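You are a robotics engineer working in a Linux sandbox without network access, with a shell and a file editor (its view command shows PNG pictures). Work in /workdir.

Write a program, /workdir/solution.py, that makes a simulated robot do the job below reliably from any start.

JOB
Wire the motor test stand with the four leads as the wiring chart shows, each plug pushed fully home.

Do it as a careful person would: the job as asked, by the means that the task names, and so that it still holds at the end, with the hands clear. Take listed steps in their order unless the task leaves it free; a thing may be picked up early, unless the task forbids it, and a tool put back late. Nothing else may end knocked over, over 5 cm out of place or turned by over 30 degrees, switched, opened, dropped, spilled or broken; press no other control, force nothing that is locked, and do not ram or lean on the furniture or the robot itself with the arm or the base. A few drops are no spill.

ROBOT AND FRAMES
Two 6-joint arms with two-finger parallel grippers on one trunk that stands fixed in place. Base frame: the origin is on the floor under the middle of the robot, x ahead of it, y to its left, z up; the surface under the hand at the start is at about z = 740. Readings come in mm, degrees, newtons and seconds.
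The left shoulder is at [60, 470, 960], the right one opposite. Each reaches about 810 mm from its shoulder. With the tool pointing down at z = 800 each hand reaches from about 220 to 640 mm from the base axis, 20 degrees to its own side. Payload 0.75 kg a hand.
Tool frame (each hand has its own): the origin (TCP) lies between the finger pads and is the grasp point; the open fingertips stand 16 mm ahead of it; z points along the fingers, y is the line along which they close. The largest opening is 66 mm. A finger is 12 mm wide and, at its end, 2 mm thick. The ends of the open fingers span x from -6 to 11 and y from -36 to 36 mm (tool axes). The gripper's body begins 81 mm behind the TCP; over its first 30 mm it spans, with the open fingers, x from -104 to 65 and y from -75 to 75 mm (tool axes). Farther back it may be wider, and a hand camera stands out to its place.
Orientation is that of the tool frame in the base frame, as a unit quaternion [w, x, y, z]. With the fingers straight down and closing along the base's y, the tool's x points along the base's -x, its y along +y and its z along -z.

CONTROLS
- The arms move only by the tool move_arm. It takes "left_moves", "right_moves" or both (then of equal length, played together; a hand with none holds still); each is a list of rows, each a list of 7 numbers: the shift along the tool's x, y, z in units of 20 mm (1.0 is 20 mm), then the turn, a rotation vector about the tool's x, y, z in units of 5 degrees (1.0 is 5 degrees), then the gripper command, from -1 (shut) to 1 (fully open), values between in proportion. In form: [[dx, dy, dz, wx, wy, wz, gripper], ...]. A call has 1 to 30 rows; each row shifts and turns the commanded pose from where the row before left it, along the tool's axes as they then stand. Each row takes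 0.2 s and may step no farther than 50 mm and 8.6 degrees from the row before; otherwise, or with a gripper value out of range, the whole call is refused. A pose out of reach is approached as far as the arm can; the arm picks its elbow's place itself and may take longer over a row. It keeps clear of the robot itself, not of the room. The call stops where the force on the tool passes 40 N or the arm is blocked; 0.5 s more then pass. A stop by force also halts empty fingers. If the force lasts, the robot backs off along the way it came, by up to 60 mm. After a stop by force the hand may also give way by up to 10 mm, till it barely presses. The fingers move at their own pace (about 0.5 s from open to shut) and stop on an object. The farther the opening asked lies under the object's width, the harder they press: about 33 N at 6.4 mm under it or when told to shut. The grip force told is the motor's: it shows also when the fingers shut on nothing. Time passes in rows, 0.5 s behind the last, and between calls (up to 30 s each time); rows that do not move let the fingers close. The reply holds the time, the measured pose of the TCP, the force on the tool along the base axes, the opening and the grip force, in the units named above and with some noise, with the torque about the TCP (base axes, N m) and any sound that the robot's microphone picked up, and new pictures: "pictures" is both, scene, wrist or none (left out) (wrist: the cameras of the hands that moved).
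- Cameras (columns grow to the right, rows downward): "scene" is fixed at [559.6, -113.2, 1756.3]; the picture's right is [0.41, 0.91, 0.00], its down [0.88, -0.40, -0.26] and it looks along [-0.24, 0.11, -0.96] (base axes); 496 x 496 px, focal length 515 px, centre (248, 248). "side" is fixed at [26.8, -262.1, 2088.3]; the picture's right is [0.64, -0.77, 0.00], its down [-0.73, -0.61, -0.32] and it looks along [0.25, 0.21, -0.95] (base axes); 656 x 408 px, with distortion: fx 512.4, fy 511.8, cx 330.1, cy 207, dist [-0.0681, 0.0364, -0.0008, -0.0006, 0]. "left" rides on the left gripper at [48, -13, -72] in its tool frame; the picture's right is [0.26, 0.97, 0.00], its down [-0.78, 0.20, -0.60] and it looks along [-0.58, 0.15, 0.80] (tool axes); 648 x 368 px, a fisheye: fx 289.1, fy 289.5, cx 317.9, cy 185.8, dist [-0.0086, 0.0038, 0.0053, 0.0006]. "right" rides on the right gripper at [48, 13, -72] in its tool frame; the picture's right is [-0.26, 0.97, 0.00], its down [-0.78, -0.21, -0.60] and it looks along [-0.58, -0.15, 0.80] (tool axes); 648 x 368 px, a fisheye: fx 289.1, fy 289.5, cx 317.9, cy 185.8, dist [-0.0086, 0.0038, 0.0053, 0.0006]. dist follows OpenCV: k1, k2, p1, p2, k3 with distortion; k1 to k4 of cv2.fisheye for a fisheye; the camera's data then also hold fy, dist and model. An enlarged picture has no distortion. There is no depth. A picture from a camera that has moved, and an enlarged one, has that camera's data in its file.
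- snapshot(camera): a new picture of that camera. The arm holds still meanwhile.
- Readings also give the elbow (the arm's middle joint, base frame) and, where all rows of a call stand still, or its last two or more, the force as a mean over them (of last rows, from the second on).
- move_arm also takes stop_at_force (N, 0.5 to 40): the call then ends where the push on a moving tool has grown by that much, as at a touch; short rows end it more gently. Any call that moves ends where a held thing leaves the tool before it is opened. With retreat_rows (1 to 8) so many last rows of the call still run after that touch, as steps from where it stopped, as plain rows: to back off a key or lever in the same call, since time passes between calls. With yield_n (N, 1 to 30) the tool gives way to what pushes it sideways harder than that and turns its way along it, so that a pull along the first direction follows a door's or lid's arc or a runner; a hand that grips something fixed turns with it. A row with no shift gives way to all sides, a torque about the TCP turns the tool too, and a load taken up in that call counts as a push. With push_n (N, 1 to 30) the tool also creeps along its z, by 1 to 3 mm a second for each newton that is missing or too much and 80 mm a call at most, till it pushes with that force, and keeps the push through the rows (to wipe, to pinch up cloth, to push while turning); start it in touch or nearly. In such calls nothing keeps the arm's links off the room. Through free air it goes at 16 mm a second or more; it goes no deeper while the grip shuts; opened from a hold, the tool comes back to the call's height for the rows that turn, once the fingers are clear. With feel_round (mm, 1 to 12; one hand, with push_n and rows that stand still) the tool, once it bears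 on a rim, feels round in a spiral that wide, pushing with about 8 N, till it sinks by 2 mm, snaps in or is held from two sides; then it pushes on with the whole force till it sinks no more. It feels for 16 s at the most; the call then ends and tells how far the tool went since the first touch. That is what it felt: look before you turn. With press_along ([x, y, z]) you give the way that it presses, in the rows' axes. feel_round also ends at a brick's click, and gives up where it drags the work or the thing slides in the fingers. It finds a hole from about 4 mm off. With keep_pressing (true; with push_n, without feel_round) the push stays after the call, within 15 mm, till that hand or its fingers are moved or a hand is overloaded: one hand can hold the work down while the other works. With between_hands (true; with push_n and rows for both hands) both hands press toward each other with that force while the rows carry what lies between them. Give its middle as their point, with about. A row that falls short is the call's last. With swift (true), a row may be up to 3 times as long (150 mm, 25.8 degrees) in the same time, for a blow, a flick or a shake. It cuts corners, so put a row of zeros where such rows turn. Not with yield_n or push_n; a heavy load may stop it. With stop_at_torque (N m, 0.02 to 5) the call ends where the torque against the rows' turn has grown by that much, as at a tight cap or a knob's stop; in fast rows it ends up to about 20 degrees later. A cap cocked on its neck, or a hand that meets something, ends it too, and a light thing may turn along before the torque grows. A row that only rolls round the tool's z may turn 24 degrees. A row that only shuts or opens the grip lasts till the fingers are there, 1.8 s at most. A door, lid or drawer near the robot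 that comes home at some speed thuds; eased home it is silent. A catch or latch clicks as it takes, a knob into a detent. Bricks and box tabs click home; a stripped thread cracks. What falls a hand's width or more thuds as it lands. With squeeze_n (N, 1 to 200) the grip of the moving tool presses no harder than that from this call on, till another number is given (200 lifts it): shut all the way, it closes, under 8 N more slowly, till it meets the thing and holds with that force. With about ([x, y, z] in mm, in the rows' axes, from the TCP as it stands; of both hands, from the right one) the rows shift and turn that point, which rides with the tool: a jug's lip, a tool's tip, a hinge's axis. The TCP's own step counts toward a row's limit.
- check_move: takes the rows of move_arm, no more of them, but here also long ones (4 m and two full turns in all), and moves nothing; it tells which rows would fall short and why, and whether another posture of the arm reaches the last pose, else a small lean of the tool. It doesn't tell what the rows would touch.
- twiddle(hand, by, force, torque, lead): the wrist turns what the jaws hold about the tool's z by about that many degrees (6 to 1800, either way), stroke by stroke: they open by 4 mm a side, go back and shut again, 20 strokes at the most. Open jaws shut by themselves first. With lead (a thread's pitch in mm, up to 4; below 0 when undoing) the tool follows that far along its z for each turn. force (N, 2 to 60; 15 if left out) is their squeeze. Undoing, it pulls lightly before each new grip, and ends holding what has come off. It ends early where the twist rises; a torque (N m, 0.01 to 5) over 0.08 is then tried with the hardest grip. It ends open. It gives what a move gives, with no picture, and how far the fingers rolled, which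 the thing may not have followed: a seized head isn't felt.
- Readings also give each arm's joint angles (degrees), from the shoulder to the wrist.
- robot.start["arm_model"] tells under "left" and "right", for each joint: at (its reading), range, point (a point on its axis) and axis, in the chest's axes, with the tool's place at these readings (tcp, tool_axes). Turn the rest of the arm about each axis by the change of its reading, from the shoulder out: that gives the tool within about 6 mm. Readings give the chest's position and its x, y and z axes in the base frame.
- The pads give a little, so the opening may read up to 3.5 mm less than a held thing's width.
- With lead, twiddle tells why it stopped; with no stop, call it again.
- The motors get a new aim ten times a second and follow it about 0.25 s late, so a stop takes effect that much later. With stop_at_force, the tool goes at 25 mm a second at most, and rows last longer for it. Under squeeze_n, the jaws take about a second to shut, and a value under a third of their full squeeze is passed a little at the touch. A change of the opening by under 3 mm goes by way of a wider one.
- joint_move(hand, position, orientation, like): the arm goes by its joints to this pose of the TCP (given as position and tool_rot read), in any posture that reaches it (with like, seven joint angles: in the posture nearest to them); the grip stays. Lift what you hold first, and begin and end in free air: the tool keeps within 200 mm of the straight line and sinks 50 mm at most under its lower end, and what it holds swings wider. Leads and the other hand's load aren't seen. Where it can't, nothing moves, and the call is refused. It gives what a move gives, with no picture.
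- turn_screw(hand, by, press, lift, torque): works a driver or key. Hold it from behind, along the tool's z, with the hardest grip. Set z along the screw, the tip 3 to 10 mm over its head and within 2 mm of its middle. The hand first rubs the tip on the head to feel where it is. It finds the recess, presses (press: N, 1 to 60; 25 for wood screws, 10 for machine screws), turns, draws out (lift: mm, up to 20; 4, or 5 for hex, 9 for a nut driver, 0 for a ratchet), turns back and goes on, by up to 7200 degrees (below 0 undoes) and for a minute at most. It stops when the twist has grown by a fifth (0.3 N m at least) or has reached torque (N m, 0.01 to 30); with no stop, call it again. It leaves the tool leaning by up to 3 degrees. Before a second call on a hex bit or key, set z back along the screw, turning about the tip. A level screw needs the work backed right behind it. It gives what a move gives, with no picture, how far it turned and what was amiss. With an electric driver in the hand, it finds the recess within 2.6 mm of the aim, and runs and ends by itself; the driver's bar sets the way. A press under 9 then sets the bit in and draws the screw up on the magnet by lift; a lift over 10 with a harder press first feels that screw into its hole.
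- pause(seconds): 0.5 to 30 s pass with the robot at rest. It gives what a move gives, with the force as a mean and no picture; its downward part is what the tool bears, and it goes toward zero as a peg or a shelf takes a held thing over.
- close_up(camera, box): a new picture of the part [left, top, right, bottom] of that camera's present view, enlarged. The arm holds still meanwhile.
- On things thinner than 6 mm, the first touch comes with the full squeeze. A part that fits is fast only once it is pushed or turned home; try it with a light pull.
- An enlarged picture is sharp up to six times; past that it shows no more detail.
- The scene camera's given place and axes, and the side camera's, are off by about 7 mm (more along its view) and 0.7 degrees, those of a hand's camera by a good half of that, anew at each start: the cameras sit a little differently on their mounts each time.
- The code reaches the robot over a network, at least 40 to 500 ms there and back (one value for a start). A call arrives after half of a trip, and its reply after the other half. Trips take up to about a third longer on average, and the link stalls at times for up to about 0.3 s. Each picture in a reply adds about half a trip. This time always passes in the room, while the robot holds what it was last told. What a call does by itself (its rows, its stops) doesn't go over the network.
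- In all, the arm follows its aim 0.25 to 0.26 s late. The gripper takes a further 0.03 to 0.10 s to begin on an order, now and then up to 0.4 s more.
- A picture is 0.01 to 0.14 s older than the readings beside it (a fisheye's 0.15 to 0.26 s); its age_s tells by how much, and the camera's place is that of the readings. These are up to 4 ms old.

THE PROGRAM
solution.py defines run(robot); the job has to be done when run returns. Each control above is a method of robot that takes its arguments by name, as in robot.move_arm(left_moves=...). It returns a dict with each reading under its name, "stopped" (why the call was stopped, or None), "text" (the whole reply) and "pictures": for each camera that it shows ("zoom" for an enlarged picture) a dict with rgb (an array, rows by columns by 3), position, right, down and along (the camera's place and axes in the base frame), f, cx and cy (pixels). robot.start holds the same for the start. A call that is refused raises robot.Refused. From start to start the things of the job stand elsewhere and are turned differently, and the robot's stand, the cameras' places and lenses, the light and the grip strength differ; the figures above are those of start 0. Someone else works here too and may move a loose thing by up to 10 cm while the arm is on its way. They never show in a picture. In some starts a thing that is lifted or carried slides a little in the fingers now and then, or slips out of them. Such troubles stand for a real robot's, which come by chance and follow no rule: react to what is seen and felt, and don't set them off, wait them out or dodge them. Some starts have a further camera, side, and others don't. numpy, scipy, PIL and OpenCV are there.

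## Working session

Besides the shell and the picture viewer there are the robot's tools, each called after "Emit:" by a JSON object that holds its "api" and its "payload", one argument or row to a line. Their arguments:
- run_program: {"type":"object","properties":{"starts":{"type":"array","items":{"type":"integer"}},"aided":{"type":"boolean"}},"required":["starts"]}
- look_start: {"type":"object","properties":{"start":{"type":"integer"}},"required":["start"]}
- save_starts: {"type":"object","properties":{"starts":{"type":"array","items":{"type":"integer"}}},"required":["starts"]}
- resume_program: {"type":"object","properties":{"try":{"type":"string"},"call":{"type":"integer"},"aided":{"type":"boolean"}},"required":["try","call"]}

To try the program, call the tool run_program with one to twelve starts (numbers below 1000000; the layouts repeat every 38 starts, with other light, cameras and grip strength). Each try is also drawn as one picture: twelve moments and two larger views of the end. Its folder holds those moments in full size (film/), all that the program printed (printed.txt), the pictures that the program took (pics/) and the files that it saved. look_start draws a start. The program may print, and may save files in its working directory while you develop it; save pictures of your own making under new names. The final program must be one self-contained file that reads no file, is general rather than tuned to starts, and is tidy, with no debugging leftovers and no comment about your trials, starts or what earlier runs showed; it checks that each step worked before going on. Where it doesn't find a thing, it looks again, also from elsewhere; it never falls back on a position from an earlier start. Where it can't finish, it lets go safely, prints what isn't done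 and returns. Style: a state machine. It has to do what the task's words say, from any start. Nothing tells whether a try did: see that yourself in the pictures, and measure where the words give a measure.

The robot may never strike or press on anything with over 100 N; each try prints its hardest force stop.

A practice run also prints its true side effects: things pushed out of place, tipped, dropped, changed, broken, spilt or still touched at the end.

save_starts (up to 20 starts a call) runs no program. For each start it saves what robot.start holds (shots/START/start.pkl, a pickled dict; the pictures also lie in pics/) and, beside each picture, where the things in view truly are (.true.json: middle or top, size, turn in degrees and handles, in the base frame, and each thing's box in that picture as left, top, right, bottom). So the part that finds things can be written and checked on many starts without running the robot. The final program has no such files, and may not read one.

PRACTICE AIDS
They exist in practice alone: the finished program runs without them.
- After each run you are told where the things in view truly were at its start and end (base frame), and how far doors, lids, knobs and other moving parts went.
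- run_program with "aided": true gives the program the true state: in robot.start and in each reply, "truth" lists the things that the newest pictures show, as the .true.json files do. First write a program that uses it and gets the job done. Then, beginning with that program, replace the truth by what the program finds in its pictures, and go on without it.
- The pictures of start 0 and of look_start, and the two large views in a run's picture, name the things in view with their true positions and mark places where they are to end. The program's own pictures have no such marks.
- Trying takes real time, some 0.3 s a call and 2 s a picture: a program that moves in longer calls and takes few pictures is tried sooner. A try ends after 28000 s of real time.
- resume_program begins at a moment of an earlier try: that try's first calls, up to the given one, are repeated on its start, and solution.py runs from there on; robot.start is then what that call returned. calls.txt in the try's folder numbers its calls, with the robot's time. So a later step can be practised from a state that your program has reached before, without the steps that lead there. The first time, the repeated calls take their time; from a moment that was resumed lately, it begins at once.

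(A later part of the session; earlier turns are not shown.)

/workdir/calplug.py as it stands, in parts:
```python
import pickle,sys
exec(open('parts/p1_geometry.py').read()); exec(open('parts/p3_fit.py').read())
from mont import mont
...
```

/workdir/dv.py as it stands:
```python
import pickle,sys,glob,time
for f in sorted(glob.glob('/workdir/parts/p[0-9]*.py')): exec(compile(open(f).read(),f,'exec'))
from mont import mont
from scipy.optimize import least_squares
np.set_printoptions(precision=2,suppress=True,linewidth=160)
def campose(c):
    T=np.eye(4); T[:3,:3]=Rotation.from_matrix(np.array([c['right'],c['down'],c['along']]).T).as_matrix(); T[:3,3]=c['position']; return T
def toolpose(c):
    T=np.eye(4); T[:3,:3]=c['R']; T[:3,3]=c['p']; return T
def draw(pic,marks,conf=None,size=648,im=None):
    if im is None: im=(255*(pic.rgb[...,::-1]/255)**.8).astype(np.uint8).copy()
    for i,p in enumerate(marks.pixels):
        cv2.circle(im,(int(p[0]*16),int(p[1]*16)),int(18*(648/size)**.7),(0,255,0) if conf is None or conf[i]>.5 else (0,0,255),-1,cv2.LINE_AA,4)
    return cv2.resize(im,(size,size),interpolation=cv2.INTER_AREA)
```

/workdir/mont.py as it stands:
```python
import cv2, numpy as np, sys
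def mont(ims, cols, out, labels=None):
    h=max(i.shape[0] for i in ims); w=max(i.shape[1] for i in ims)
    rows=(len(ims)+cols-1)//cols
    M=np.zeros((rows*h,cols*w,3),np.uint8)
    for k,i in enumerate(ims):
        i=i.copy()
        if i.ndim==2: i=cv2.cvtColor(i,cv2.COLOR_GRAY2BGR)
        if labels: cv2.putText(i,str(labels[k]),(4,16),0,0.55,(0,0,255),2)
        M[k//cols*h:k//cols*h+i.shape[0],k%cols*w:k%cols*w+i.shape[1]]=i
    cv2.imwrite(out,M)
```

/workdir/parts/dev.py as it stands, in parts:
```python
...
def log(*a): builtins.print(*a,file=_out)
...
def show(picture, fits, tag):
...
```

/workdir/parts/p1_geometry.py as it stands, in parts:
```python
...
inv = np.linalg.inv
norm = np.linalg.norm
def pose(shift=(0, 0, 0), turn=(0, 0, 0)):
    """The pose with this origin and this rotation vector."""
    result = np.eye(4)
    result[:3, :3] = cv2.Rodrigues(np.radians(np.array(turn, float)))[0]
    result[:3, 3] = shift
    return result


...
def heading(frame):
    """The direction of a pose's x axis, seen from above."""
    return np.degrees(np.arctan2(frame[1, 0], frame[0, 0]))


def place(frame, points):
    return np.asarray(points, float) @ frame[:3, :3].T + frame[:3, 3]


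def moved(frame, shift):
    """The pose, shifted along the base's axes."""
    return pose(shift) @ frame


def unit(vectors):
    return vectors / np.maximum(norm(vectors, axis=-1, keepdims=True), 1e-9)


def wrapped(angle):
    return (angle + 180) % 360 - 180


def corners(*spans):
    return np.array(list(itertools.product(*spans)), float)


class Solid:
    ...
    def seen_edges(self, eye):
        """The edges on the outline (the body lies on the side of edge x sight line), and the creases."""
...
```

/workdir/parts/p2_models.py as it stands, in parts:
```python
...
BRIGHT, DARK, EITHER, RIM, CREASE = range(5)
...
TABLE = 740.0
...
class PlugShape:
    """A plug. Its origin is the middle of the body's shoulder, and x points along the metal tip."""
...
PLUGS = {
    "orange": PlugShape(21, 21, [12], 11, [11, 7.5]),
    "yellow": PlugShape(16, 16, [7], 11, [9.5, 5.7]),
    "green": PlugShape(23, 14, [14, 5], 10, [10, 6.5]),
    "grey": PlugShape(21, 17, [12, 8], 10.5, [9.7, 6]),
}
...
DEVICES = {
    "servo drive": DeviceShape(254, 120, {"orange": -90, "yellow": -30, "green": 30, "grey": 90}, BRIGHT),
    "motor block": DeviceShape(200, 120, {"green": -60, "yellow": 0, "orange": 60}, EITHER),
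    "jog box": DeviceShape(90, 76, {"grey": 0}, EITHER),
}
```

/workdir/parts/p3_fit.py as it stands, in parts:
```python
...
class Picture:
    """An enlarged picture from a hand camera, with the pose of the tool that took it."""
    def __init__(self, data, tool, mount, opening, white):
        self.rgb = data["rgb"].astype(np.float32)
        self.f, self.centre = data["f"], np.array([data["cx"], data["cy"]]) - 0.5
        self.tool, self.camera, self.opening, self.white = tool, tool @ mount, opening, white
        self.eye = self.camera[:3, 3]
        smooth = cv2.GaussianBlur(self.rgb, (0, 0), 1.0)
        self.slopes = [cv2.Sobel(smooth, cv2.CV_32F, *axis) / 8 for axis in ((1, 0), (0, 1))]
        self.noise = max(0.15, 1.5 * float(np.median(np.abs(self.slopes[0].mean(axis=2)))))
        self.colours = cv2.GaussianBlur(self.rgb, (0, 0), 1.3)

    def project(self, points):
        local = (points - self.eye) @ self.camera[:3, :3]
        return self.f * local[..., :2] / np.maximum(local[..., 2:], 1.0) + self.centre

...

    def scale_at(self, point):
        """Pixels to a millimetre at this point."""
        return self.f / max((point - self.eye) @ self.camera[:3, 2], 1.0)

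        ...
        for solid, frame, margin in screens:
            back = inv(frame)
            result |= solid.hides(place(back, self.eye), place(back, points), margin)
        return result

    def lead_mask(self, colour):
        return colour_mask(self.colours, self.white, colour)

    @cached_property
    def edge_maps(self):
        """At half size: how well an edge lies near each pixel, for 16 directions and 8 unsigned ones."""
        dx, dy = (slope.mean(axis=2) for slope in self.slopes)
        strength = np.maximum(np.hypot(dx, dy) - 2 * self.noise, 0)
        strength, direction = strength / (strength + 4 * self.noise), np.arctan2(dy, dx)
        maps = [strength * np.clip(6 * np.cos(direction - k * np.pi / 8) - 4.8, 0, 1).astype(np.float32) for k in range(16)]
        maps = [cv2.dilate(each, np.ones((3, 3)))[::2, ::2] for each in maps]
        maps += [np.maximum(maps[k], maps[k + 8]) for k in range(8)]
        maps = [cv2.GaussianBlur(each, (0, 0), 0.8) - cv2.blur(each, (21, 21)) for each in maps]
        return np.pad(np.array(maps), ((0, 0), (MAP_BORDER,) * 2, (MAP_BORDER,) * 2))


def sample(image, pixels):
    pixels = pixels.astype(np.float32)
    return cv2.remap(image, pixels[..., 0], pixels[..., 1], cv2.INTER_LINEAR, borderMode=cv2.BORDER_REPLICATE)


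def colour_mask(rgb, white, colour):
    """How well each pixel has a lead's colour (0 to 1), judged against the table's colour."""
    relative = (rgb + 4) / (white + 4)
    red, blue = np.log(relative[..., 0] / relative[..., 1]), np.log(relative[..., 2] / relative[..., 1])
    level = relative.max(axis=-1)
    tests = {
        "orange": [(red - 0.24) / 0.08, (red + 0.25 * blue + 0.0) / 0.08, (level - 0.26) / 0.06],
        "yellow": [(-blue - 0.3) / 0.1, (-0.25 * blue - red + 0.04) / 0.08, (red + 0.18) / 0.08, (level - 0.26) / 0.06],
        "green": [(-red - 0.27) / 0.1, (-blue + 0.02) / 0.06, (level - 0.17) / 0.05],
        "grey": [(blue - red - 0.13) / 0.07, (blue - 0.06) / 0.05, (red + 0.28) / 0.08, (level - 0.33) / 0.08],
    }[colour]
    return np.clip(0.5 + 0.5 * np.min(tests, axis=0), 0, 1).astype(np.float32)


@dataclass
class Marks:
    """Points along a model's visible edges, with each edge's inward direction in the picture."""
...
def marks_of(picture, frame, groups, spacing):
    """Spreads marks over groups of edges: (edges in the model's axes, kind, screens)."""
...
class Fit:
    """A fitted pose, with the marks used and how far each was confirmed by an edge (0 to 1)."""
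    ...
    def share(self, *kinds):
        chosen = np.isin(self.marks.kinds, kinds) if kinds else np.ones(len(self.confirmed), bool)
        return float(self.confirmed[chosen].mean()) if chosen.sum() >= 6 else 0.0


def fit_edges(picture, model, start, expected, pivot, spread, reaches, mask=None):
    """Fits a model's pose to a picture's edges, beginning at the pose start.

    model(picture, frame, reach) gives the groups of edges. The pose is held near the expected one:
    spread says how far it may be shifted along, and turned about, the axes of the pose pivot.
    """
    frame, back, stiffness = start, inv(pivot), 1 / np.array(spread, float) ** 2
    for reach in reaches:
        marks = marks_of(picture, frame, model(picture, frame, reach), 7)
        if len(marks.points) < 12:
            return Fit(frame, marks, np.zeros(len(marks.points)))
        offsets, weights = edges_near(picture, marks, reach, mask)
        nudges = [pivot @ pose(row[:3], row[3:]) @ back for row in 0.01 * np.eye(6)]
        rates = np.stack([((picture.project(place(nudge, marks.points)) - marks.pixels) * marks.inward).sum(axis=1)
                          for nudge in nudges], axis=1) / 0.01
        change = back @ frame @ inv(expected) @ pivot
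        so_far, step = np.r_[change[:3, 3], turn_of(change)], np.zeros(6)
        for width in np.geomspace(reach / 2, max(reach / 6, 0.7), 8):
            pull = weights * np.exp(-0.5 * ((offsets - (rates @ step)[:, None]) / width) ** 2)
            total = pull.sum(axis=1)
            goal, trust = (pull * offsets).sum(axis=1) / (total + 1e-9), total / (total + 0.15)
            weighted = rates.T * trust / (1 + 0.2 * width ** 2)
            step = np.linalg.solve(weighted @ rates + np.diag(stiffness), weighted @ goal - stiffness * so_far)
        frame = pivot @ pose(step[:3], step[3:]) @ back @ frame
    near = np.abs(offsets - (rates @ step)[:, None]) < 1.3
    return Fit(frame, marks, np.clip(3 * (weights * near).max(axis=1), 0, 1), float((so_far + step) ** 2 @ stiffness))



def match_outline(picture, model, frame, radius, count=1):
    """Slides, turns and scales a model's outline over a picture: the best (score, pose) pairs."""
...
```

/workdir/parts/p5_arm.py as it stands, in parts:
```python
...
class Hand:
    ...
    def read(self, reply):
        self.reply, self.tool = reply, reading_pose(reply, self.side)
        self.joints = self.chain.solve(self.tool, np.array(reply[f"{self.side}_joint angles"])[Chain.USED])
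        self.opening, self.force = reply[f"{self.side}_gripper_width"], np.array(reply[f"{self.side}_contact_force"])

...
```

```bash
cd /workdir && python - <<'P'
s=open('parts/p3_fit.py').read()
s=s.replace('''        self.colours = cv2.GaussianBlur(self.rgb, (0, 0), 1.3)
''','''        self.colours, self.masks = cv2.GaussianBlur(self.rgb, (0, 0), 1.3), {}
''')
s=s.replace('''    def scale_at(self, point):''','''    def at_height(self, pixels, height):
        """The points at this height that these pixels show."""
        rays = np.c_[(pixels - self.centre) / self.f, np.ones(len(pixels))] @ self.camera[:3, :3].T
        return self.eye + rays * (height - self.eye[2]) / np.minimum(rays[:, 2:], -0.1)

    def scale_at(self, point):''')
s=s.replace('''        return colour_mask(self.colours, self.white, colour)
''','''        if colour not in self.masks:
            self.masks[colour] = colour_mask(self.colours, self.white, colour)
        return self.masks[colour]
''')
s=s.replace('''(level - 0.33) / 0.08],
''','''(level - 0.33) / 0.08],
        "black": [(0.42 - level) / 0.1],
''')
s=s.replace('''        return float(self.confirmed[chosen].mean()) if chosen.sum() >= 6 else 0.0
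''','''        return float(self.confirmed[chosen].mean()) if chosen.sum() >= 6 else 0.0

    def gain(self):
        return float((self.confirmed - 0.35).sum())
''')
s=s.replace("stiffness))\n\n\n\ndef match","stiffness))\n\n\ndef match")
open('parts/p3_fit.py','w').write(s)
P
cat > parts/p4_find.py <<'P'
# ---------------------------------------------------------------------------- finding things

MIDDLE = -PlugShape.BODY / 2 * X
SOCKET_LEVEL = TABLE + 36.0


def fit_device(picture, name, expected, radius, screens=(), spread=(20, 20, 20, 4, 4, 4)):
    """Fits a device that lies within the radius of the expected pose."""
    model = partial(DEVICES[name].edges, screens=screens)
    starts = [frame for _, frame in match_outline(picture, model, expected, radius * picture.scale_at(expected[:3, 3]), 3)] if radius else []
    return max((fit_edges(picture, model, start, expected, picture.tool, spread, [16, 9, 6, 4]) for start in starts or [expected]), key=Fit.gain)


def fit_plug(picture, colour, start, spread=(20, 20, 20, 5, 5, 15), screens=(), reaches=(40, 25, 16, 9, 5)):
    model = partial(PLUGS[colour].edges, screens=screens)
    return fit_edges(picture, model, start, start, start @ pose(MIDDLE), spread, reaches, picture.lead_mask(colour))


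def likeness(picture, colour, frame):
    """How much the picture shows a plug in this pose (up to 1): a coloured body, a black boot, a cable."""
    shape, mask, scale = PLUGS[colour], picture.lead_mask(colour), picture.scale_at(frame[:3, 3])
    outline = shape.body.seen_edges(place(inv(frame), picture.eye))[0]
    marks = marks_of(picture, frame, [(outline, RIM, [(shape.boot, frame, 0.4), (shape.tip, frame, 0.2)])], 2 * scale)
    if len(marks.points) < 20:
        return 0.0
    rim = sample(mask, marks.pixels[:, None] + np.array([-3.5, -1.5, 1.5, 4])[:, None] * scale * marks.inward[:, None]).mean(axis=0)
    boot = sample(picture.lead_mask("black"), picture.project(place(frame, corners((-38, -41, -44), (-1, 1), (1,))))[None]).mean()
    cable = sample(mask, picture.project(place(frame, corners((-50, -54), (-3, 0, 3), (-1,))))[None]).reshape(2, 3).max(axis=1).mean()
    return float(0.35 * rim @ (-1, -1, 1, 1) + 0.2 * boot + 0.1 * cable)


def thick_spots(picture, colour, height):
    """Where the picture shows a patch of a lead's colour that is as thick as a plug."""
    patch = (picture.lead_mask(colour) > 0.5).astype(np.uint8)
    scale = picture.scale_at(picture.at_height(np.full((1, 2), len(patch) / 2), height)[0])
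    disc = cv2.getStructuringElement(cv2.MORPH_ELLIPSE, (2 * int(4.5 * scale) + 1,) * 2)
    _, _, sizes, centres = cv2.connectedComponentsWithStats(cv2.morphologyEx(patch, cv2.MORPH_OPEN, disc))
    points = picture.at_height(centres[1:], height)
    return [point for point, area in zip(points, sizes[1:, -1]) if 130 < area / picture.scale_at(point) ** 2 < 2200]


def plug_at(picture, colour, point):
    """The plug whose body shows at this point: its likeness and its fit."""
    def rated(frame):
        return likeness(picture, colour, frame), frame

    shape, sight = PLUGS[colour], unit(point - picture.eye)
    starts = [rated(pose(point, yaw * Z) @ pose(turn=roll * X) @ pose(-MIDDLE))
              for yaw in range(0, 360, 15) for roll in ((0, 90) if shape.width > shape.height else (0,))]
    starts = [frame for _, frame in sorted(starts, key=lambda each: -each[0])[:3]]
    starts = [max((rated(moved(frame @ pose(along * X), nearer * sight)) for along in (-6, -3, 0, 3, 6) for nearer in (-20, 0, 10)),
                  key=lambda each: each[0])[1] for frame in starts]
    reach = max(10, int(4 * picture.scale_at(point)))
    fits = [fit_plug(picture, colour, start, reaches=(reach, 12, 9, 5)) for start in starts]
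    return max(((likeness(picture, colour, fit.frame), fit) for fit in fits), key=lambda each: each[0] + 0.5 * each[1].share())
P
cat >> dv.py <<'P'
def load(run):
    d=sorted(glob.glob(f'/workdir/runs/{run}'))[-1]; return pickle.load(open(d+'/log.pkl','rb'))
def picture_of(e):
    return Picture(dict(rgb=cv2.imdecode(e['jpg'],1),f=e['f'],cx=e['cx'],cy=e['cy']),e['tool'],e['mount'],e['w'],e['white'])
def true_plugs(k):
    import json
    T=[t for f in glob.glob(f'/workdir/shots/{k}/pics/*.true.json') for t in json.load(open(f))['things']]
    return list({(t['name'],tuple(t['centre'])):(t['name'].split()[0],pose(t['centre'],(t['yaw']+90)*Z)@pose(11.5*X)) for t in T if 'plug' in t['name']}.values())
P
cat > t1.py <<'P'
from dv import *
ims=[];lab=[];t0=time.time()
for k in (1,3,4,5,9,12,13,15,17,22,26,33):
    L,_=load(f'016_start{k}'); tp=true_plugs(k); best=np.zeros(8)
    for i in (2,3,6,7,10,11,14,15):
        pic=picture_of(L[i])
        for col in PLUGS:
            for p in thick_spots(pic,col,749):
                if not(150<p[0]<560 and abs(p[1])<560): continue
                s,f=plug_at(pic,col,p)
                d=[norm(f.frame[:2,3]-T[:2,3])+(0 if c==col else 999) for c,T in tp]; j=np.argmin(d); ok=d[j]<50 and abs(wrapped(heading(f.frame)-heading(tp[j][1])))<12 and f.frame[2,2]>.8
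                if ok: best[j]=max(best[j],s)
                if (ok and s<.7) or (not ok and s>.4):
                    print(k,i,col,'ok' if ok else 'BAD','%.2f %.2f'%(s,f.share()),f.frame[:3,3]-tp[j][1][:3,3],'%.0f %.2f'%(wrapped(heading(f.frame)-heading(tp[j][1])),f.frame[2,2]))
                    im=draw(pic,f.marks,f.confirmed); u,v=pic.project(place(f.frame,MIDDLE)).astype(int); ims.append(np.pad(im,((100,100),(100,100),(0,0)))[v:v+200,u:u+200]); lab.append(f'{k} {i} {col} {s:.2f} {"ok" if ok else "BAD"}')
    print(k,best)
print(time.time()-t0); mont(ims[:48],8,'v/a.png',lab)
P
python t1.py
```

```text
1 7 yellow BAD 0.59 0.35 [257.99 117.54  71.15] 162 0.97
1 7 grey BAD 0.58 0.43 [  7.19  20.77 -21.48] -2 -0.03
1 15 grey BAD 0.40 0.68 [  39.98 -135.72    3.43] 157 0.17
1 [0.99 1.   0.97 0.76 0.94 0.98 1.   0.99]
3 7 yellow BAD 0.54 0.37 [180.57 132.5   73.47] 172 0.97
3 11 orange BAD 0.53 0.15 [ -8.83 114.29  -0.92] -170 0.99
3 11 grey BAD 0.61 0.46 [166.94 164.92  27.95] -75 0.95
3 14 orange BAD 0.57 0.28 [ 2.55 76.48 -8.6 ] 2 0.93
3 14 green BAD 0.52 0.37 [ 27.13  53.9  -13.67] 175 0.08
3 15 orange ok 0.38 0.25 [ 20.94  40.94 -24.82] -10 1.00
3 [1.   0.87 0.88 0.91 0.99 0.98 1.   0.98]
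4 2 grey BAD 0.58 0.64 [ -8.57 -12.42   7.38] 6 0.02
4 3 orange BAD 0.44 0.28 [ 26.52 -77.52  -2.6 ] 1 0.99
4 10 orange BAD 0.50 0.00 [-36.22  -1.82  -9.6 ] -17 1.00
4 10 grey BAD 0.51 0.00 [271.64 -22.67  -8.38] 44 0.00
4 11 grey BAD 0.63 0.39 [242.94  -9.61  55.12] 24 0.98
4 15 yellow ok 0.65 0.59 [ 2.78 14.84 -9.83] -6 0.99
4 15 green BAD 0.78 0.64 [ 3.58 23.11 -0.21] -7 0.13
4 [1.   1.   0.84 0.87 0.98 1.   1.   1.  ]
5 6 grey BAD 0.95 0.66 [ 4.29 26.88 -3.14] 0 0.03
5 7 yellow BAD 0.56 0.37 [202.08 189.24 -18.64] 170 0.94
5 7 grey BAD 0.93 0.73 [  4.8   37.69 -12.  ] -1 0.06
5 11 grey BAD 0.91 0.68 [-6.57 -6.24  5.81] 3 -0.29
5 11 grey BAD 0.44 0.40 [ 76.13 105.34 -12.68] -97 0.05
5 [1.   0.97 0.   0.82 1.   0.99 1.   0.97]
9 2 grey BAD 0.52 0.24 [-170.33   -5.49   -7.88] -2 0.18
9 2 grey BAD 0.42 0.22 [-159.33   82.13  -20.44] 87 0.97
9 2 grey BAD 0.49 0.13 [-120.25 -170.52   37.27] -105 0.12
9 2 grey BAD 0.56 0.19 [-124.53 -124.9    78.46] 169 0.98
9 2 grey BAD 0.47 0.00 [20.17 29.79 -7.54] -10 0.00
9 3 yellow ok 0.00 0.86 [ 9.95 25.59  9.13] -1 1.00
9 6 grey BAD 0.56 0.47 [ 5.82 13.24  1.83] -91 1.00
9 10 grey BAD 0.84 0.77 [-7.92  2.64 -1.54] 2 -0.15
9 [0.96 0.99 0.98 0.97 0.97 0.98 0.97 1.  ]
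12 2 grey BAD 0.52 0.66 [ 12.08 -31.99  -0.79] 178 -0.05
12 3 grey BAD 0.55 0.37 [  7.69  28.17 -29.66] -174 -0.07
12 6 grey BAD 0.95 0.69 [ 2.25  5.75 -6.21] -4 -0.00
12 7 yellow BAD 0.46 0.32 [ 94.2  254.25  11.5 ] -170 1.00
12 10 grey BAD 0.80 0.67 [9.22 0.34 0.62] 2 -0.34
12 11 orange ok 0.00 0.75 [  0.33 -11.67  -2.82] 5 1.00
12 11 yellow ok 0.00 0.84 [  1.52 -14.01  -5.32] 3 1.00
12 11 grey BAD 0.87 0.64 [11.88 -9.28  2.79] 3 -0.33
12 14 orange ok 0.10 0.23 [-2.9  35.38 46.41] 9 1.00
12 [1.   1.   0.8  0.   0.97 0.95 0.96 0.96]
13 7 yellow BAD 0.50 0.41 [ 69.46 186.57  -5.48] -178 0.99
13 7 grey BAD 0.82 0.69 [ -6.59   6.87 -13.35] 0 -0.00
13 11 orange BAD 0.43 0.26 [  17.58 -171.02   36.78] -6 0.99
13 11 grey BAD 0.40 0.35 [219.74 -83.59 -29.8 ] -69 0.98
13 15 orange ok 0.41 0.33 [-35.57  -7.1    2.15] -4 1.00
13 15 grey BAD 0.40 0.00 [ 199.76 -375.2     1.  ] 94 0.00
13 [1.   1.   0.84 0.99 0.96 1.   0.98 0.99]
15 2 grey BAD 0.92 0.83 [-8.24 11.25 -0.39] -1 0.08
15 2 grey BAD 0.59 0.55 [149.2  -80.4   -8.15] -15 0.02
15 [0.99 1.   0.92 0.93 0.95 1.   1.   0.99]
17 2 grey BAD 0.54 0.23 [-275.4   -45.64    3.54] 128 -0.20
17 2 grey BAD 0.57 0.23 [-272.19   19.23   -6.76] 57 0.99
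17 2 grey BAD 0.64 0.57 [-17.86 -28.68  28.9 ] -3 -0.21
17 6 grey BAD 0.89 0.72 [  7.42 -27.17  -1.66] -1 0.00
17 7 grey BAD 0.53 0.23 [-194.12 -210.71   -8.43] -120 -0.12
17 7 grey BAD 0.58 0.19 [-162.25 -138.88  101.75] -93 0.98
17 7 grey BAD 0.46 0.09 [-216.87 -110.37  -12.63] -0 0.04
17 7 grey BAD 0.89 0.77 [ 10.29 -28.28  -3.38] -1 0.04
17 10 grey BAD 0.41 0.28 [-245.92  -37.4    -5.48] 82 0.27
17 10 grey BAD 0.48 0.16 [-245.05 -141.03   36.51] 93 -0.03
17 10 grey BAD 0.56 0.14 [-247.87 -172.75    8.75] 77 -0.34
17 15 orange ok 0.58 0.74 [10.76 -6.83 11.98] -1 1.00
17 15 grey BAD 0.53 0.18 [-255.56 -292.95  -37.9 ] 106 0.00
17 15 grey BAD 0.56 0.24 [-236.65 -351.17   50.37] 78 0.99
17 [0.96 1.   0.   0.83 0.92 0.98 0.95 0.99]
22 6 grey BAD 0.59 0.38 [ 98.8  -66.93 -17.03] 118 -0.09
22 7 yellow BAD 0.44 0.00 [ 0.12  5.94 -3.42] 175 1.00
22 7 grey BAD 0.63 0.78 [-11.55  30.47  38.65] -6 0.19
22 10 yellow ok 0.00 0.77 [ 0.35 14.08 -2.53] 1 1.00
22 11 orange ok 0.14 0.20 [-11.19 -39.6    7.58] 1 0.98
22 15 grey BAD 0.43 0.00 [ 206.3  -154.96   -8.42] 19 0.00
22 [0.99 0.99 0.89 0.98 0.98 0.97 1.   1.  ]
26 10 orange BAD 0.48 0.54 [ 1.56 37.16 -7.58] 178 1.00
26 [1.   0.99 0.95 0.87 0.98 0.98 0.99 0.94]
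33 2 grey BAD 0.48 0.25 [-258.09  -61.39    0.61] -3 -0.16
33 2 grey BAD 0.57 0.56 [12.06 46.75 -1.82] -176 0.31
33 3 grey BAD 0.77 0.59 [ 27.29  10.68 -16.76] 2 -0.38
33 6 grey BAD 0.86 0.67 [ 6.47 20.14 -1.82] -7 0.35
33 7 grey BAD 0.47 0.22 [-281.6   -52.     -0.85] -98 0.17
33 7 grey BAD 0.41 0.10 [-291.5    -1.62  -14.77] -3 1.00
33 11 grey BAD 0.90 0.59 [-10.43  26.61  -3.85] 9 -0.34
33 [0.99 1.   0.78 0.   0.89 0.99 1.   0.98]
34.91134548187256Traceback (most recent call last):
  File "/workdir/t1.py", line 17, in <module>
    print(time.time()-t0); mont(ims[:48],8,'v/a.png',lab)
                           ~~~~^^^^^^^^^^^^^^^^^^^^^^^^^^
  File "/workdir/mont.py", line 9, in mont
    if labels: cv2.putText(i,str(labels[k]),(4,16),0,0.55,(0,0,255),2)
               ~~~~~~~~~~~^^^^^^^^^^^^^^^^^^^^^^^^^^^^^^^^^^^^^^^^^^^^
cv2.error: OpenCV(4.12.0) :-1: error: (-5:Bad argument) in function 'putText'
> Overload resolution failed:
>  - Layout of the output array img is incompatible with cv::Mat
>  - Expected Ptr<cv::UMat> for argument 'img'
```

```bash
cd /workdir && python - <<'P'
s=open('parts/p4_find.py').read()
s=s.replace("return float(0.35 * rim @ (-1, -1, 1, 1) + 0.2 * boot + 0.1 * cable)","return float(rim @ (-1, -1, 1, 1) / 2 * (0.6 + 0.25 * boot + 0.15 * cable))")
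s=s.replace('''def plug_at(picture, colour, point):''','''def plug_at(picture, colour, point, roll=0):''')
s=s.replace('''    shape, sight = PLUGS[colour], unit(point - picture.eye)
    starts = [rated(pose(point, yaw * Z) @ pose(turn=roll * X) @ pose(-MIDDLE))
              for yaw in range(0, 360, 15) for roll in ((0, 90) if shape.width > shape.height else (0,))]
''','''    sight = unit(point - picture.eye)
    starts = [rated(pose(point, yaw * Z) @ pose(-MIDDLE, roll * X)) for yaw in range(0, 360, 15)]
''')
open('parts/p4_find.py','w').write(s)
s=open('t1.py').read()
s=s.replace("u,v=pic.project(place(f.frame,MIDDLE)).astype(int)","u,v=np.clip(pic.project(place(f.frame,MIDDLE)).astype(int),0,647)").replace("(ok and s<.7) or (not ok and s>.4)","(ok and s<.8) or (not ok and s>.3)")
open('t1.py','w').write(s)
P
python t1.py | grep -v -e ' ok ' -e BAD
```

```text
1 [0.99 1.   0.96 0.67 0.92 0.97 1.   0.98]
3 [1.   0.82 0.83 0.87 0.98 0.98 1.   0.98]
4 [1.   1.   0.78 0.83 0.97 0.99 1.   1.  ]
5 [0.99 0.96 0.84 0.74 0.99 0.99 1.   0.97]
9 [0.95 0.99 0.97 0.96 0.96 0.98 0.96 0.99]
12 [0.99 1.   0.91 0.67 0.96 0.93 0.95 0.96]
13 [1.   1.   0.77 0.98 0.95 1.   0.98 0.99]
15 [0.99 1.   0.89 0.9  0.94 1.   0.99 0.99]
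17 [0.95 0.99 0.8  0.78 0.9  0.98 0.94 0.99]
22 [0.99 0.99 0.84 0.98 0.98 0.96 1.   1.  ]
26 [0.99 0.99 0.93 0.84 0.98 0.98 0.98 0.93]
33 [0.99 1.   0.7  0.69 0.84 0.98 1.   0.97]
34.49101781845093
```

View /workdir/v/a.png

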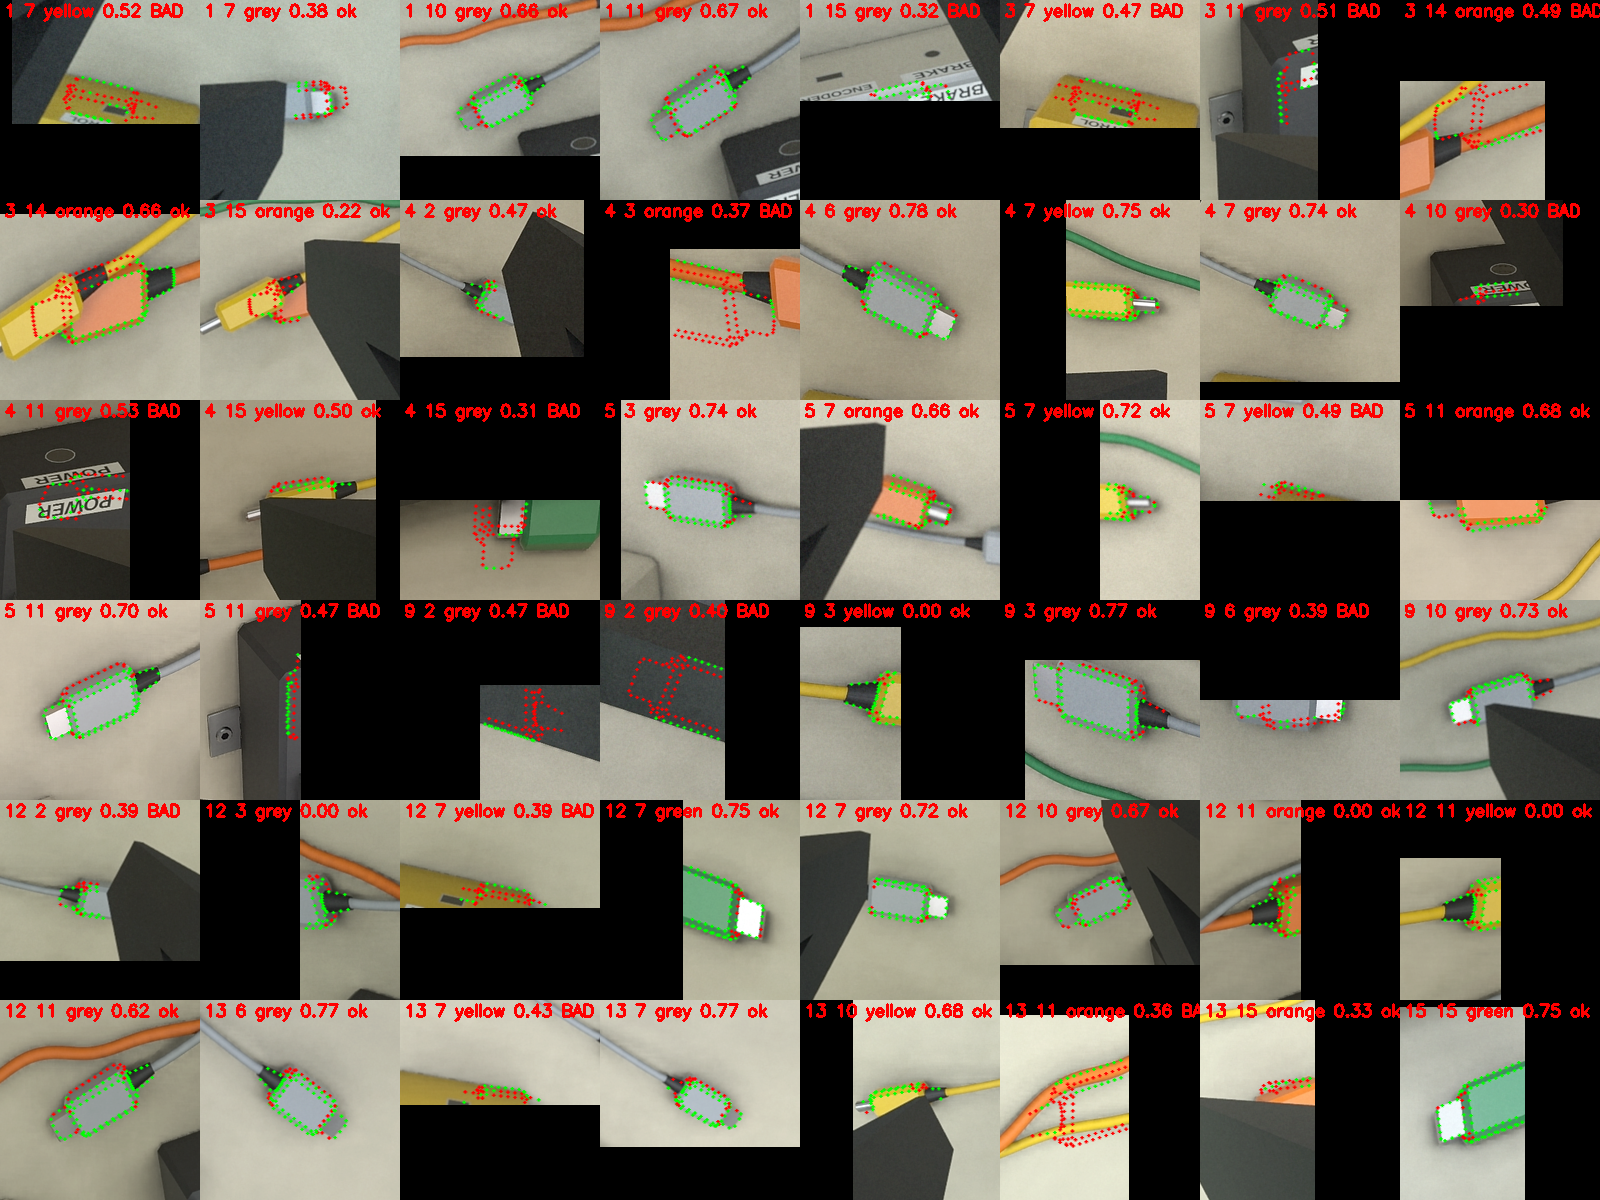

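```bash
cd /workdir && cat > t2.py <<'P'
from dv import *
ims=[];lab=[]
for k in (1,4,5,12,13,17,22,33):
    L,_=load(f'016_start{k}'); tp=true_plugs(k); n=0
    for i in (3,11,6,10,2,7):
        pic=picture_of(L[i]); col='grey'
        for p in thick_spots(pic,col,749):
            if not(150<p[0]<560 and abs(p[1])<560) or n>=2: continue
            s,f=plug_at(pic,col,p)
            u,v=pic.project(place(f.frame,MIDDLE)).astype(int)
            if s>.6 and 70<u<578 and 70<v<578:
                n+=1; c=pic.colours[v-70:v+70,u-70:u+70]; rel=(c+4)/(pic.white+4); d=np.log(rel[...,2]/rel[...,0])
                a=np.hstack([c[...,::-1].astype(np.uint8),cv2.applyColorMap(np.clip((d+.05)/.35*255,0,255).astype(np.uint8),cv2.COLORMAP_JET)])
                ims.append(cv2.resize(a,None,fx=1.4,fy=1.4)); lab.append(f'{k} {i} {s:.2f}')
mont(ims,4,'v/a.png',lab)
P
python t2.py
```

```text
(no output)
```

View /workdir/v/a.png

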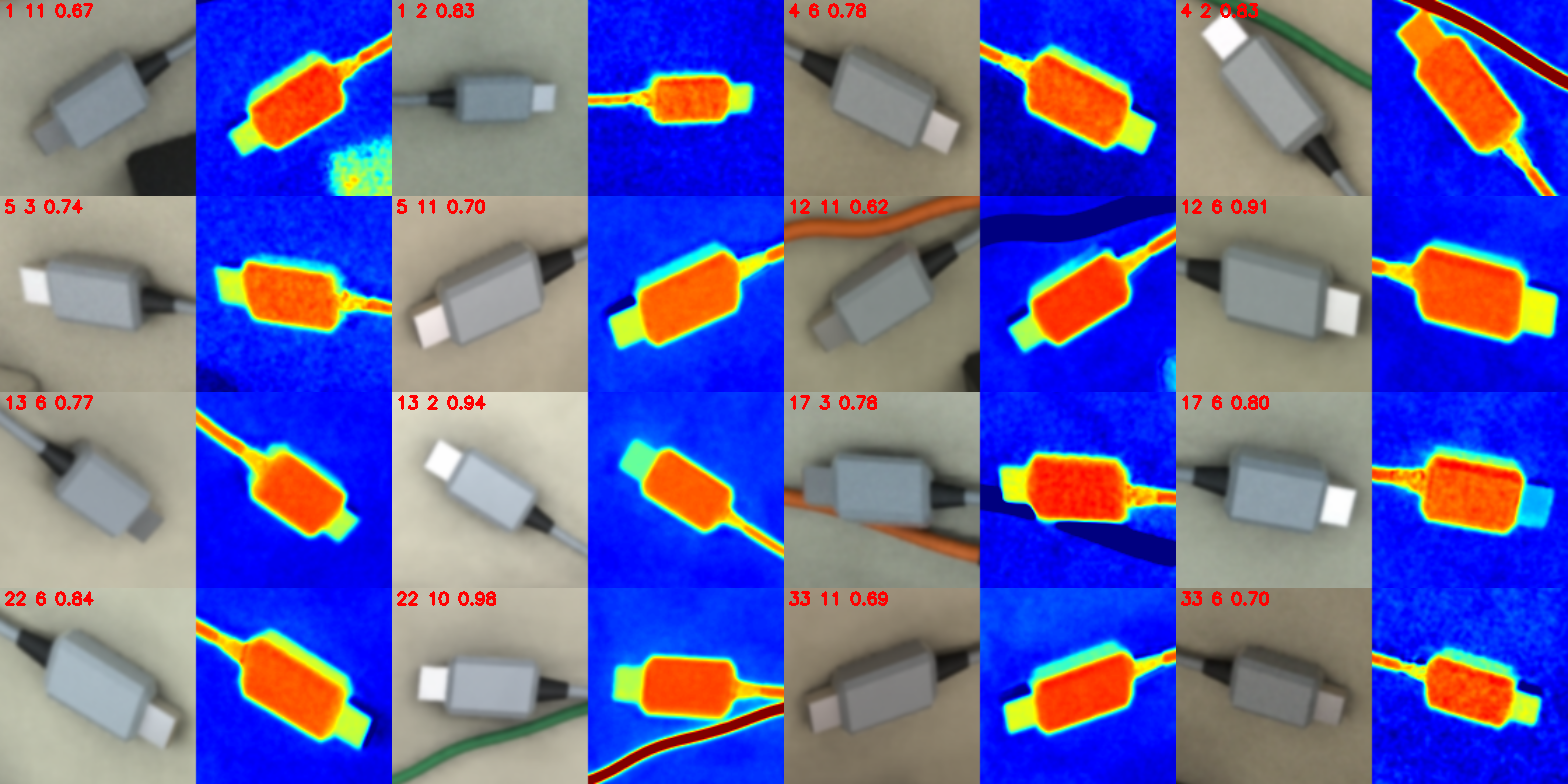

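```bash
cd /workdir && python - <<'P'
s=open('parts/p3_fit.py').read()
old=s[s.index('def colour_mask'):s.index('@dataclass\nclass Marks')]
s=s.replace(old,'')
old=s[s.index('    def lead_mask'):s.index('    @cached_property\n    def edge_maps')]
new='''    @cached_property
    def masks(self):
        """How well each pixel has each lead's colour, or is black (0 to 1), judged against the table."""
        relative = (cv2.GaussianBlur(self.rgb, (0, 0), 1.3) + 4) / (self.white + 4)
        red, blue = np.log(relative[..., 0] / relative[..., 1]), np.log(relative[..., 2] / relative[..., 1])
        level = relative.max(axis=-1)
        table = (np.hypot(red, blue) < 0.06) & (level > 0.5)
        if table.mean() > 0.15:
            red, blue = red - np.median(red[table]), blue - np.median(blue[table])
        tests = {
            "orange": [(red - 0.24) / 0.08, (red + 0.25 * blue) / 0.08, (level - 0.26) / 0.06],
            "yellow": [(-blue - 0.3) / 0.1, (0.04 - 0.25 * blue - red) / 0.08, (red + 0.18) / 0.08, (level - 0.26) / 0.06],
            "green": [(-red - 0.27) / 0.1, (0.02 - blue) / 0.06, (level - 0.17) / 0.05],
            "grey": [(blue - red - 0.07) / 0.05, (blue - 0.03) / 0.04, (red + 0.28) / 0.08, (level - 0.35) / 0.08],
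            "black": [(0.42 - level) / 0.1],
        }
        return {name: np.clip(0.5 + 0.5 * np.min(each, axis=0), 0, 1).astype(np.float32) for name, each in tests.items()}

'''
s=s.replace(old,new).replace("        self.colours, self.masks = cv2.GaussianBlur(self.rgb, (0, 0), 1.3), {}\n","")
open('parts/p3_fit.py','w').write(s)
import re
s=open('parts/p4_find.py').read()
s=re.sub(r'picture\.lead_mask\(([^)]*)\)',r'picture.masks[\1]',s)
open('parts/p4_find.py','w').write(s)
P
python t1.py | grep -v -e ' ok ' | awk '!/BAD/ || $5>0.5'
cat > t3.py <<'P'
from dv import *
ims=[];lab=[];t0=time.time()
for k in (1,3,5,9,13,15,22,33):
    L,_=load(f'016_start{k}'); C=[]
    for i,ys in ((3,(40,120,200)),(6,(290,370,450)),(11,(-40,-120,-200)),(14,(-290,))):
        pic=picture_of(L[i])
        for name in DEVICES:
            for y in ys:
                f=fit_device(pic,name,pose([505,y,776]),55,spread=(30,30,30,4,4,4)); C.append((f.gain(),f.share(),name,i,f.frame[:3,3],heading(f.frame)))
    print(k)
    for name in DEVICES:
        c=sorted([c for c in C if c[2]==name],key=lambda c:-c[0]); o=[e for e in c if abs(e[4][1]-c[0][4][1])>45]
        print('  ',name,'%.0f %.2f'%c[0][:2],*c[0][3:5],'%.1f'%c[0][5],'| next %.0f %.2f'%o[0][:2],*o[0][3:5])
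print(time.time()-t0)
P
python t3.py
```

```text
1 7 yellow BAD 0.52 0.34 [257.93 117.56  71.23] 162 0.97
1 [0.99 1.   0.97 0.83 0.92 0.97 1.   0.98]
3 3 grey BAD 0.51 0.31 [181.45  95.38   5.88] 21 0.99
3 [1.   0.81 0.93 0.85 0.98 0.96 1.   0.98]
4 3 grey BAD 0.59 0.52 [310.15 -76.29 -24.84] 51 0.98
4 [1.   1.   0.88 0.84 0.96 0.99 1.   1.  ]
5 [0.99 0.96 0.9  0.84 0.99 0.99 1.   0.97]
9 [0.95 0.99 0.93 0.96 0.95 0.98 0.95 0.99]
12 [0.99 1.   0.94 0.73 0.96 0.92 0.95 0.96]
13 [1.   1.   0.83 0.98 0.95 1.   0.98 0.99]
15 [0.99 1.   0.78 0.82 0.95 1.   0.99 0.99]
17 7 grey BAD 0.51 0.25 [-202.73 -206.12  -11.67] -106 0.96
17 7 grey BAD 0.53 0.31 [-174.44 -141.31   88.34] -96 0.99
17 [0.95 0.99 0.81 0.78 0.9  0.98 0.94 0.99]
22 [0.99 0.99 0.97 0.93 0.98 0.95 1.   1.  ]
26 [0.99 0.99 0.98 0.95 0.98 0.98 0.98 0.93]
33 [0.99 1.   0.89 0.87 0.84 0.98 1.   0.97]
27.848480939865112
1
   servo drive 155 0.84 14 [ 464.72 -243.89  766.05] 0.6 | next 138 0.81 3 [504.96  44.79 786.48]
   motor block 209 0.95 14 [ 465.84 -273.34  765.88] 0.9 | next 127 0.81 11 [477.77  -4.17 770.76]
   jog box 96 0.89 14 [ 464.74 -274.27  767.65] 0.1 | next 79 0.85 11 [477.18  -4.15 771.59]
3
   servo drive 229 0.86 3 [484.13 102.3  775.68] -1.4 | next 146 0.79 3 [482.11  42.65 774.42]
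   motor block 220 0.94 11 [ 478.52 -179.45  771.52] 2.8 | next 164 0.77 3 [484.53 132.12 777.06]
   jog box 89 0.88 6 [478.03 325.43 774.28] -1.7 | next 76 0.86 11 [ 480.67 -180.9   768.36]
5
   servo drive 209 0.82 3 [497.08 168.55 784.55] 2.5 | next 138 0.66 11 [ 482.93 -196.03  774.37]
   motor block 221 0.94 11 [ 482.01 -166.49  772.58] 3.3 | next 150 0.74 3 [498.54 138.88 783.18]
   jog box 86 0.90 6 [479.28 397.65 776.76] 1.8 | next 86 0.92 11 [ 485.14 -168.22  768.29]
9
   servo drive 231 0.90 3 [538.4  167.53 778.56] -0.8 | next 144 0.72 11 [ 525.11 -194.54  772.57]
   motor block 216 0.96 11 [ 524.79 -164.79  772.04] 1.5 | next 153 0.78 3 [537.59 137.64 777.22]
   jog box 81 0.90 6 [524.95 388.02 770.69] -1.0 | next 78 0.90 11 [ 525.08 -164.75  771.78]
13
   servo drive 233 0.86 3 [490.02 143.47 778.32] 1.4 | next 164 0.80 11 [ 504.39 -210.25  784.97]
   motor block 224 0.96 11 [ 502.67 -180.77  782.23] 4.2 | next 169 0.79 3 [490.17 113.69 779.44]
   jog box 92 0.93 6 [474.93 372.41 777.59] 1.8 | next 85 0.93 11 [ 505.38 -182.    778.95]
15
   servo drive 254 0.88 3 [472.22 109.94 769.34] 0.1 | next 172 0.82 11 [ 476.93 -236.1   774.09]
   motor block 226 0.97 11 [ 477.04 -206.63  773.86] 0.8 | next 167 0.76 3 [471.59  80.2  769.64]
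   jog box 89 0.86 6 [467.12 321.24 769.09] 0.1 | next 83 0.90 11 [ 478.   -207.56  772.45]
22
   servo drive 217 0.84 3 [495.06 107.29 780.63] 2.6 | next 158 0.79 11 [ 480.94 -234.02  772.54]
   motor block 206 0.92 11 [ 480.69 -204.38  772.42] 1.4 | next 161 0.80 3 [495.03  77.82 781.49]
   jog box 102 0.97 6 [483.17 336.45 775.92] 2.3 | next 83 0.91 11 [ 482.21 -205.69  770.16]
33
   servo drive 170 0.83 3 [549.83 206.56 788.09] -1.6 | next 131 0.73 11 [517.86 -57.87 774.75]
   motor block 193 0.95 11 [520.21 -87.57 773.41] 4.3 | next 127 0.72 3 [548.44 176.45 787.35]
   jog box 83 0.89 11 [522.77 -88.29 770.41] 2.0 | next 69 0.83 6 [534.26 436.94 781.52]
27.99802827835083
```

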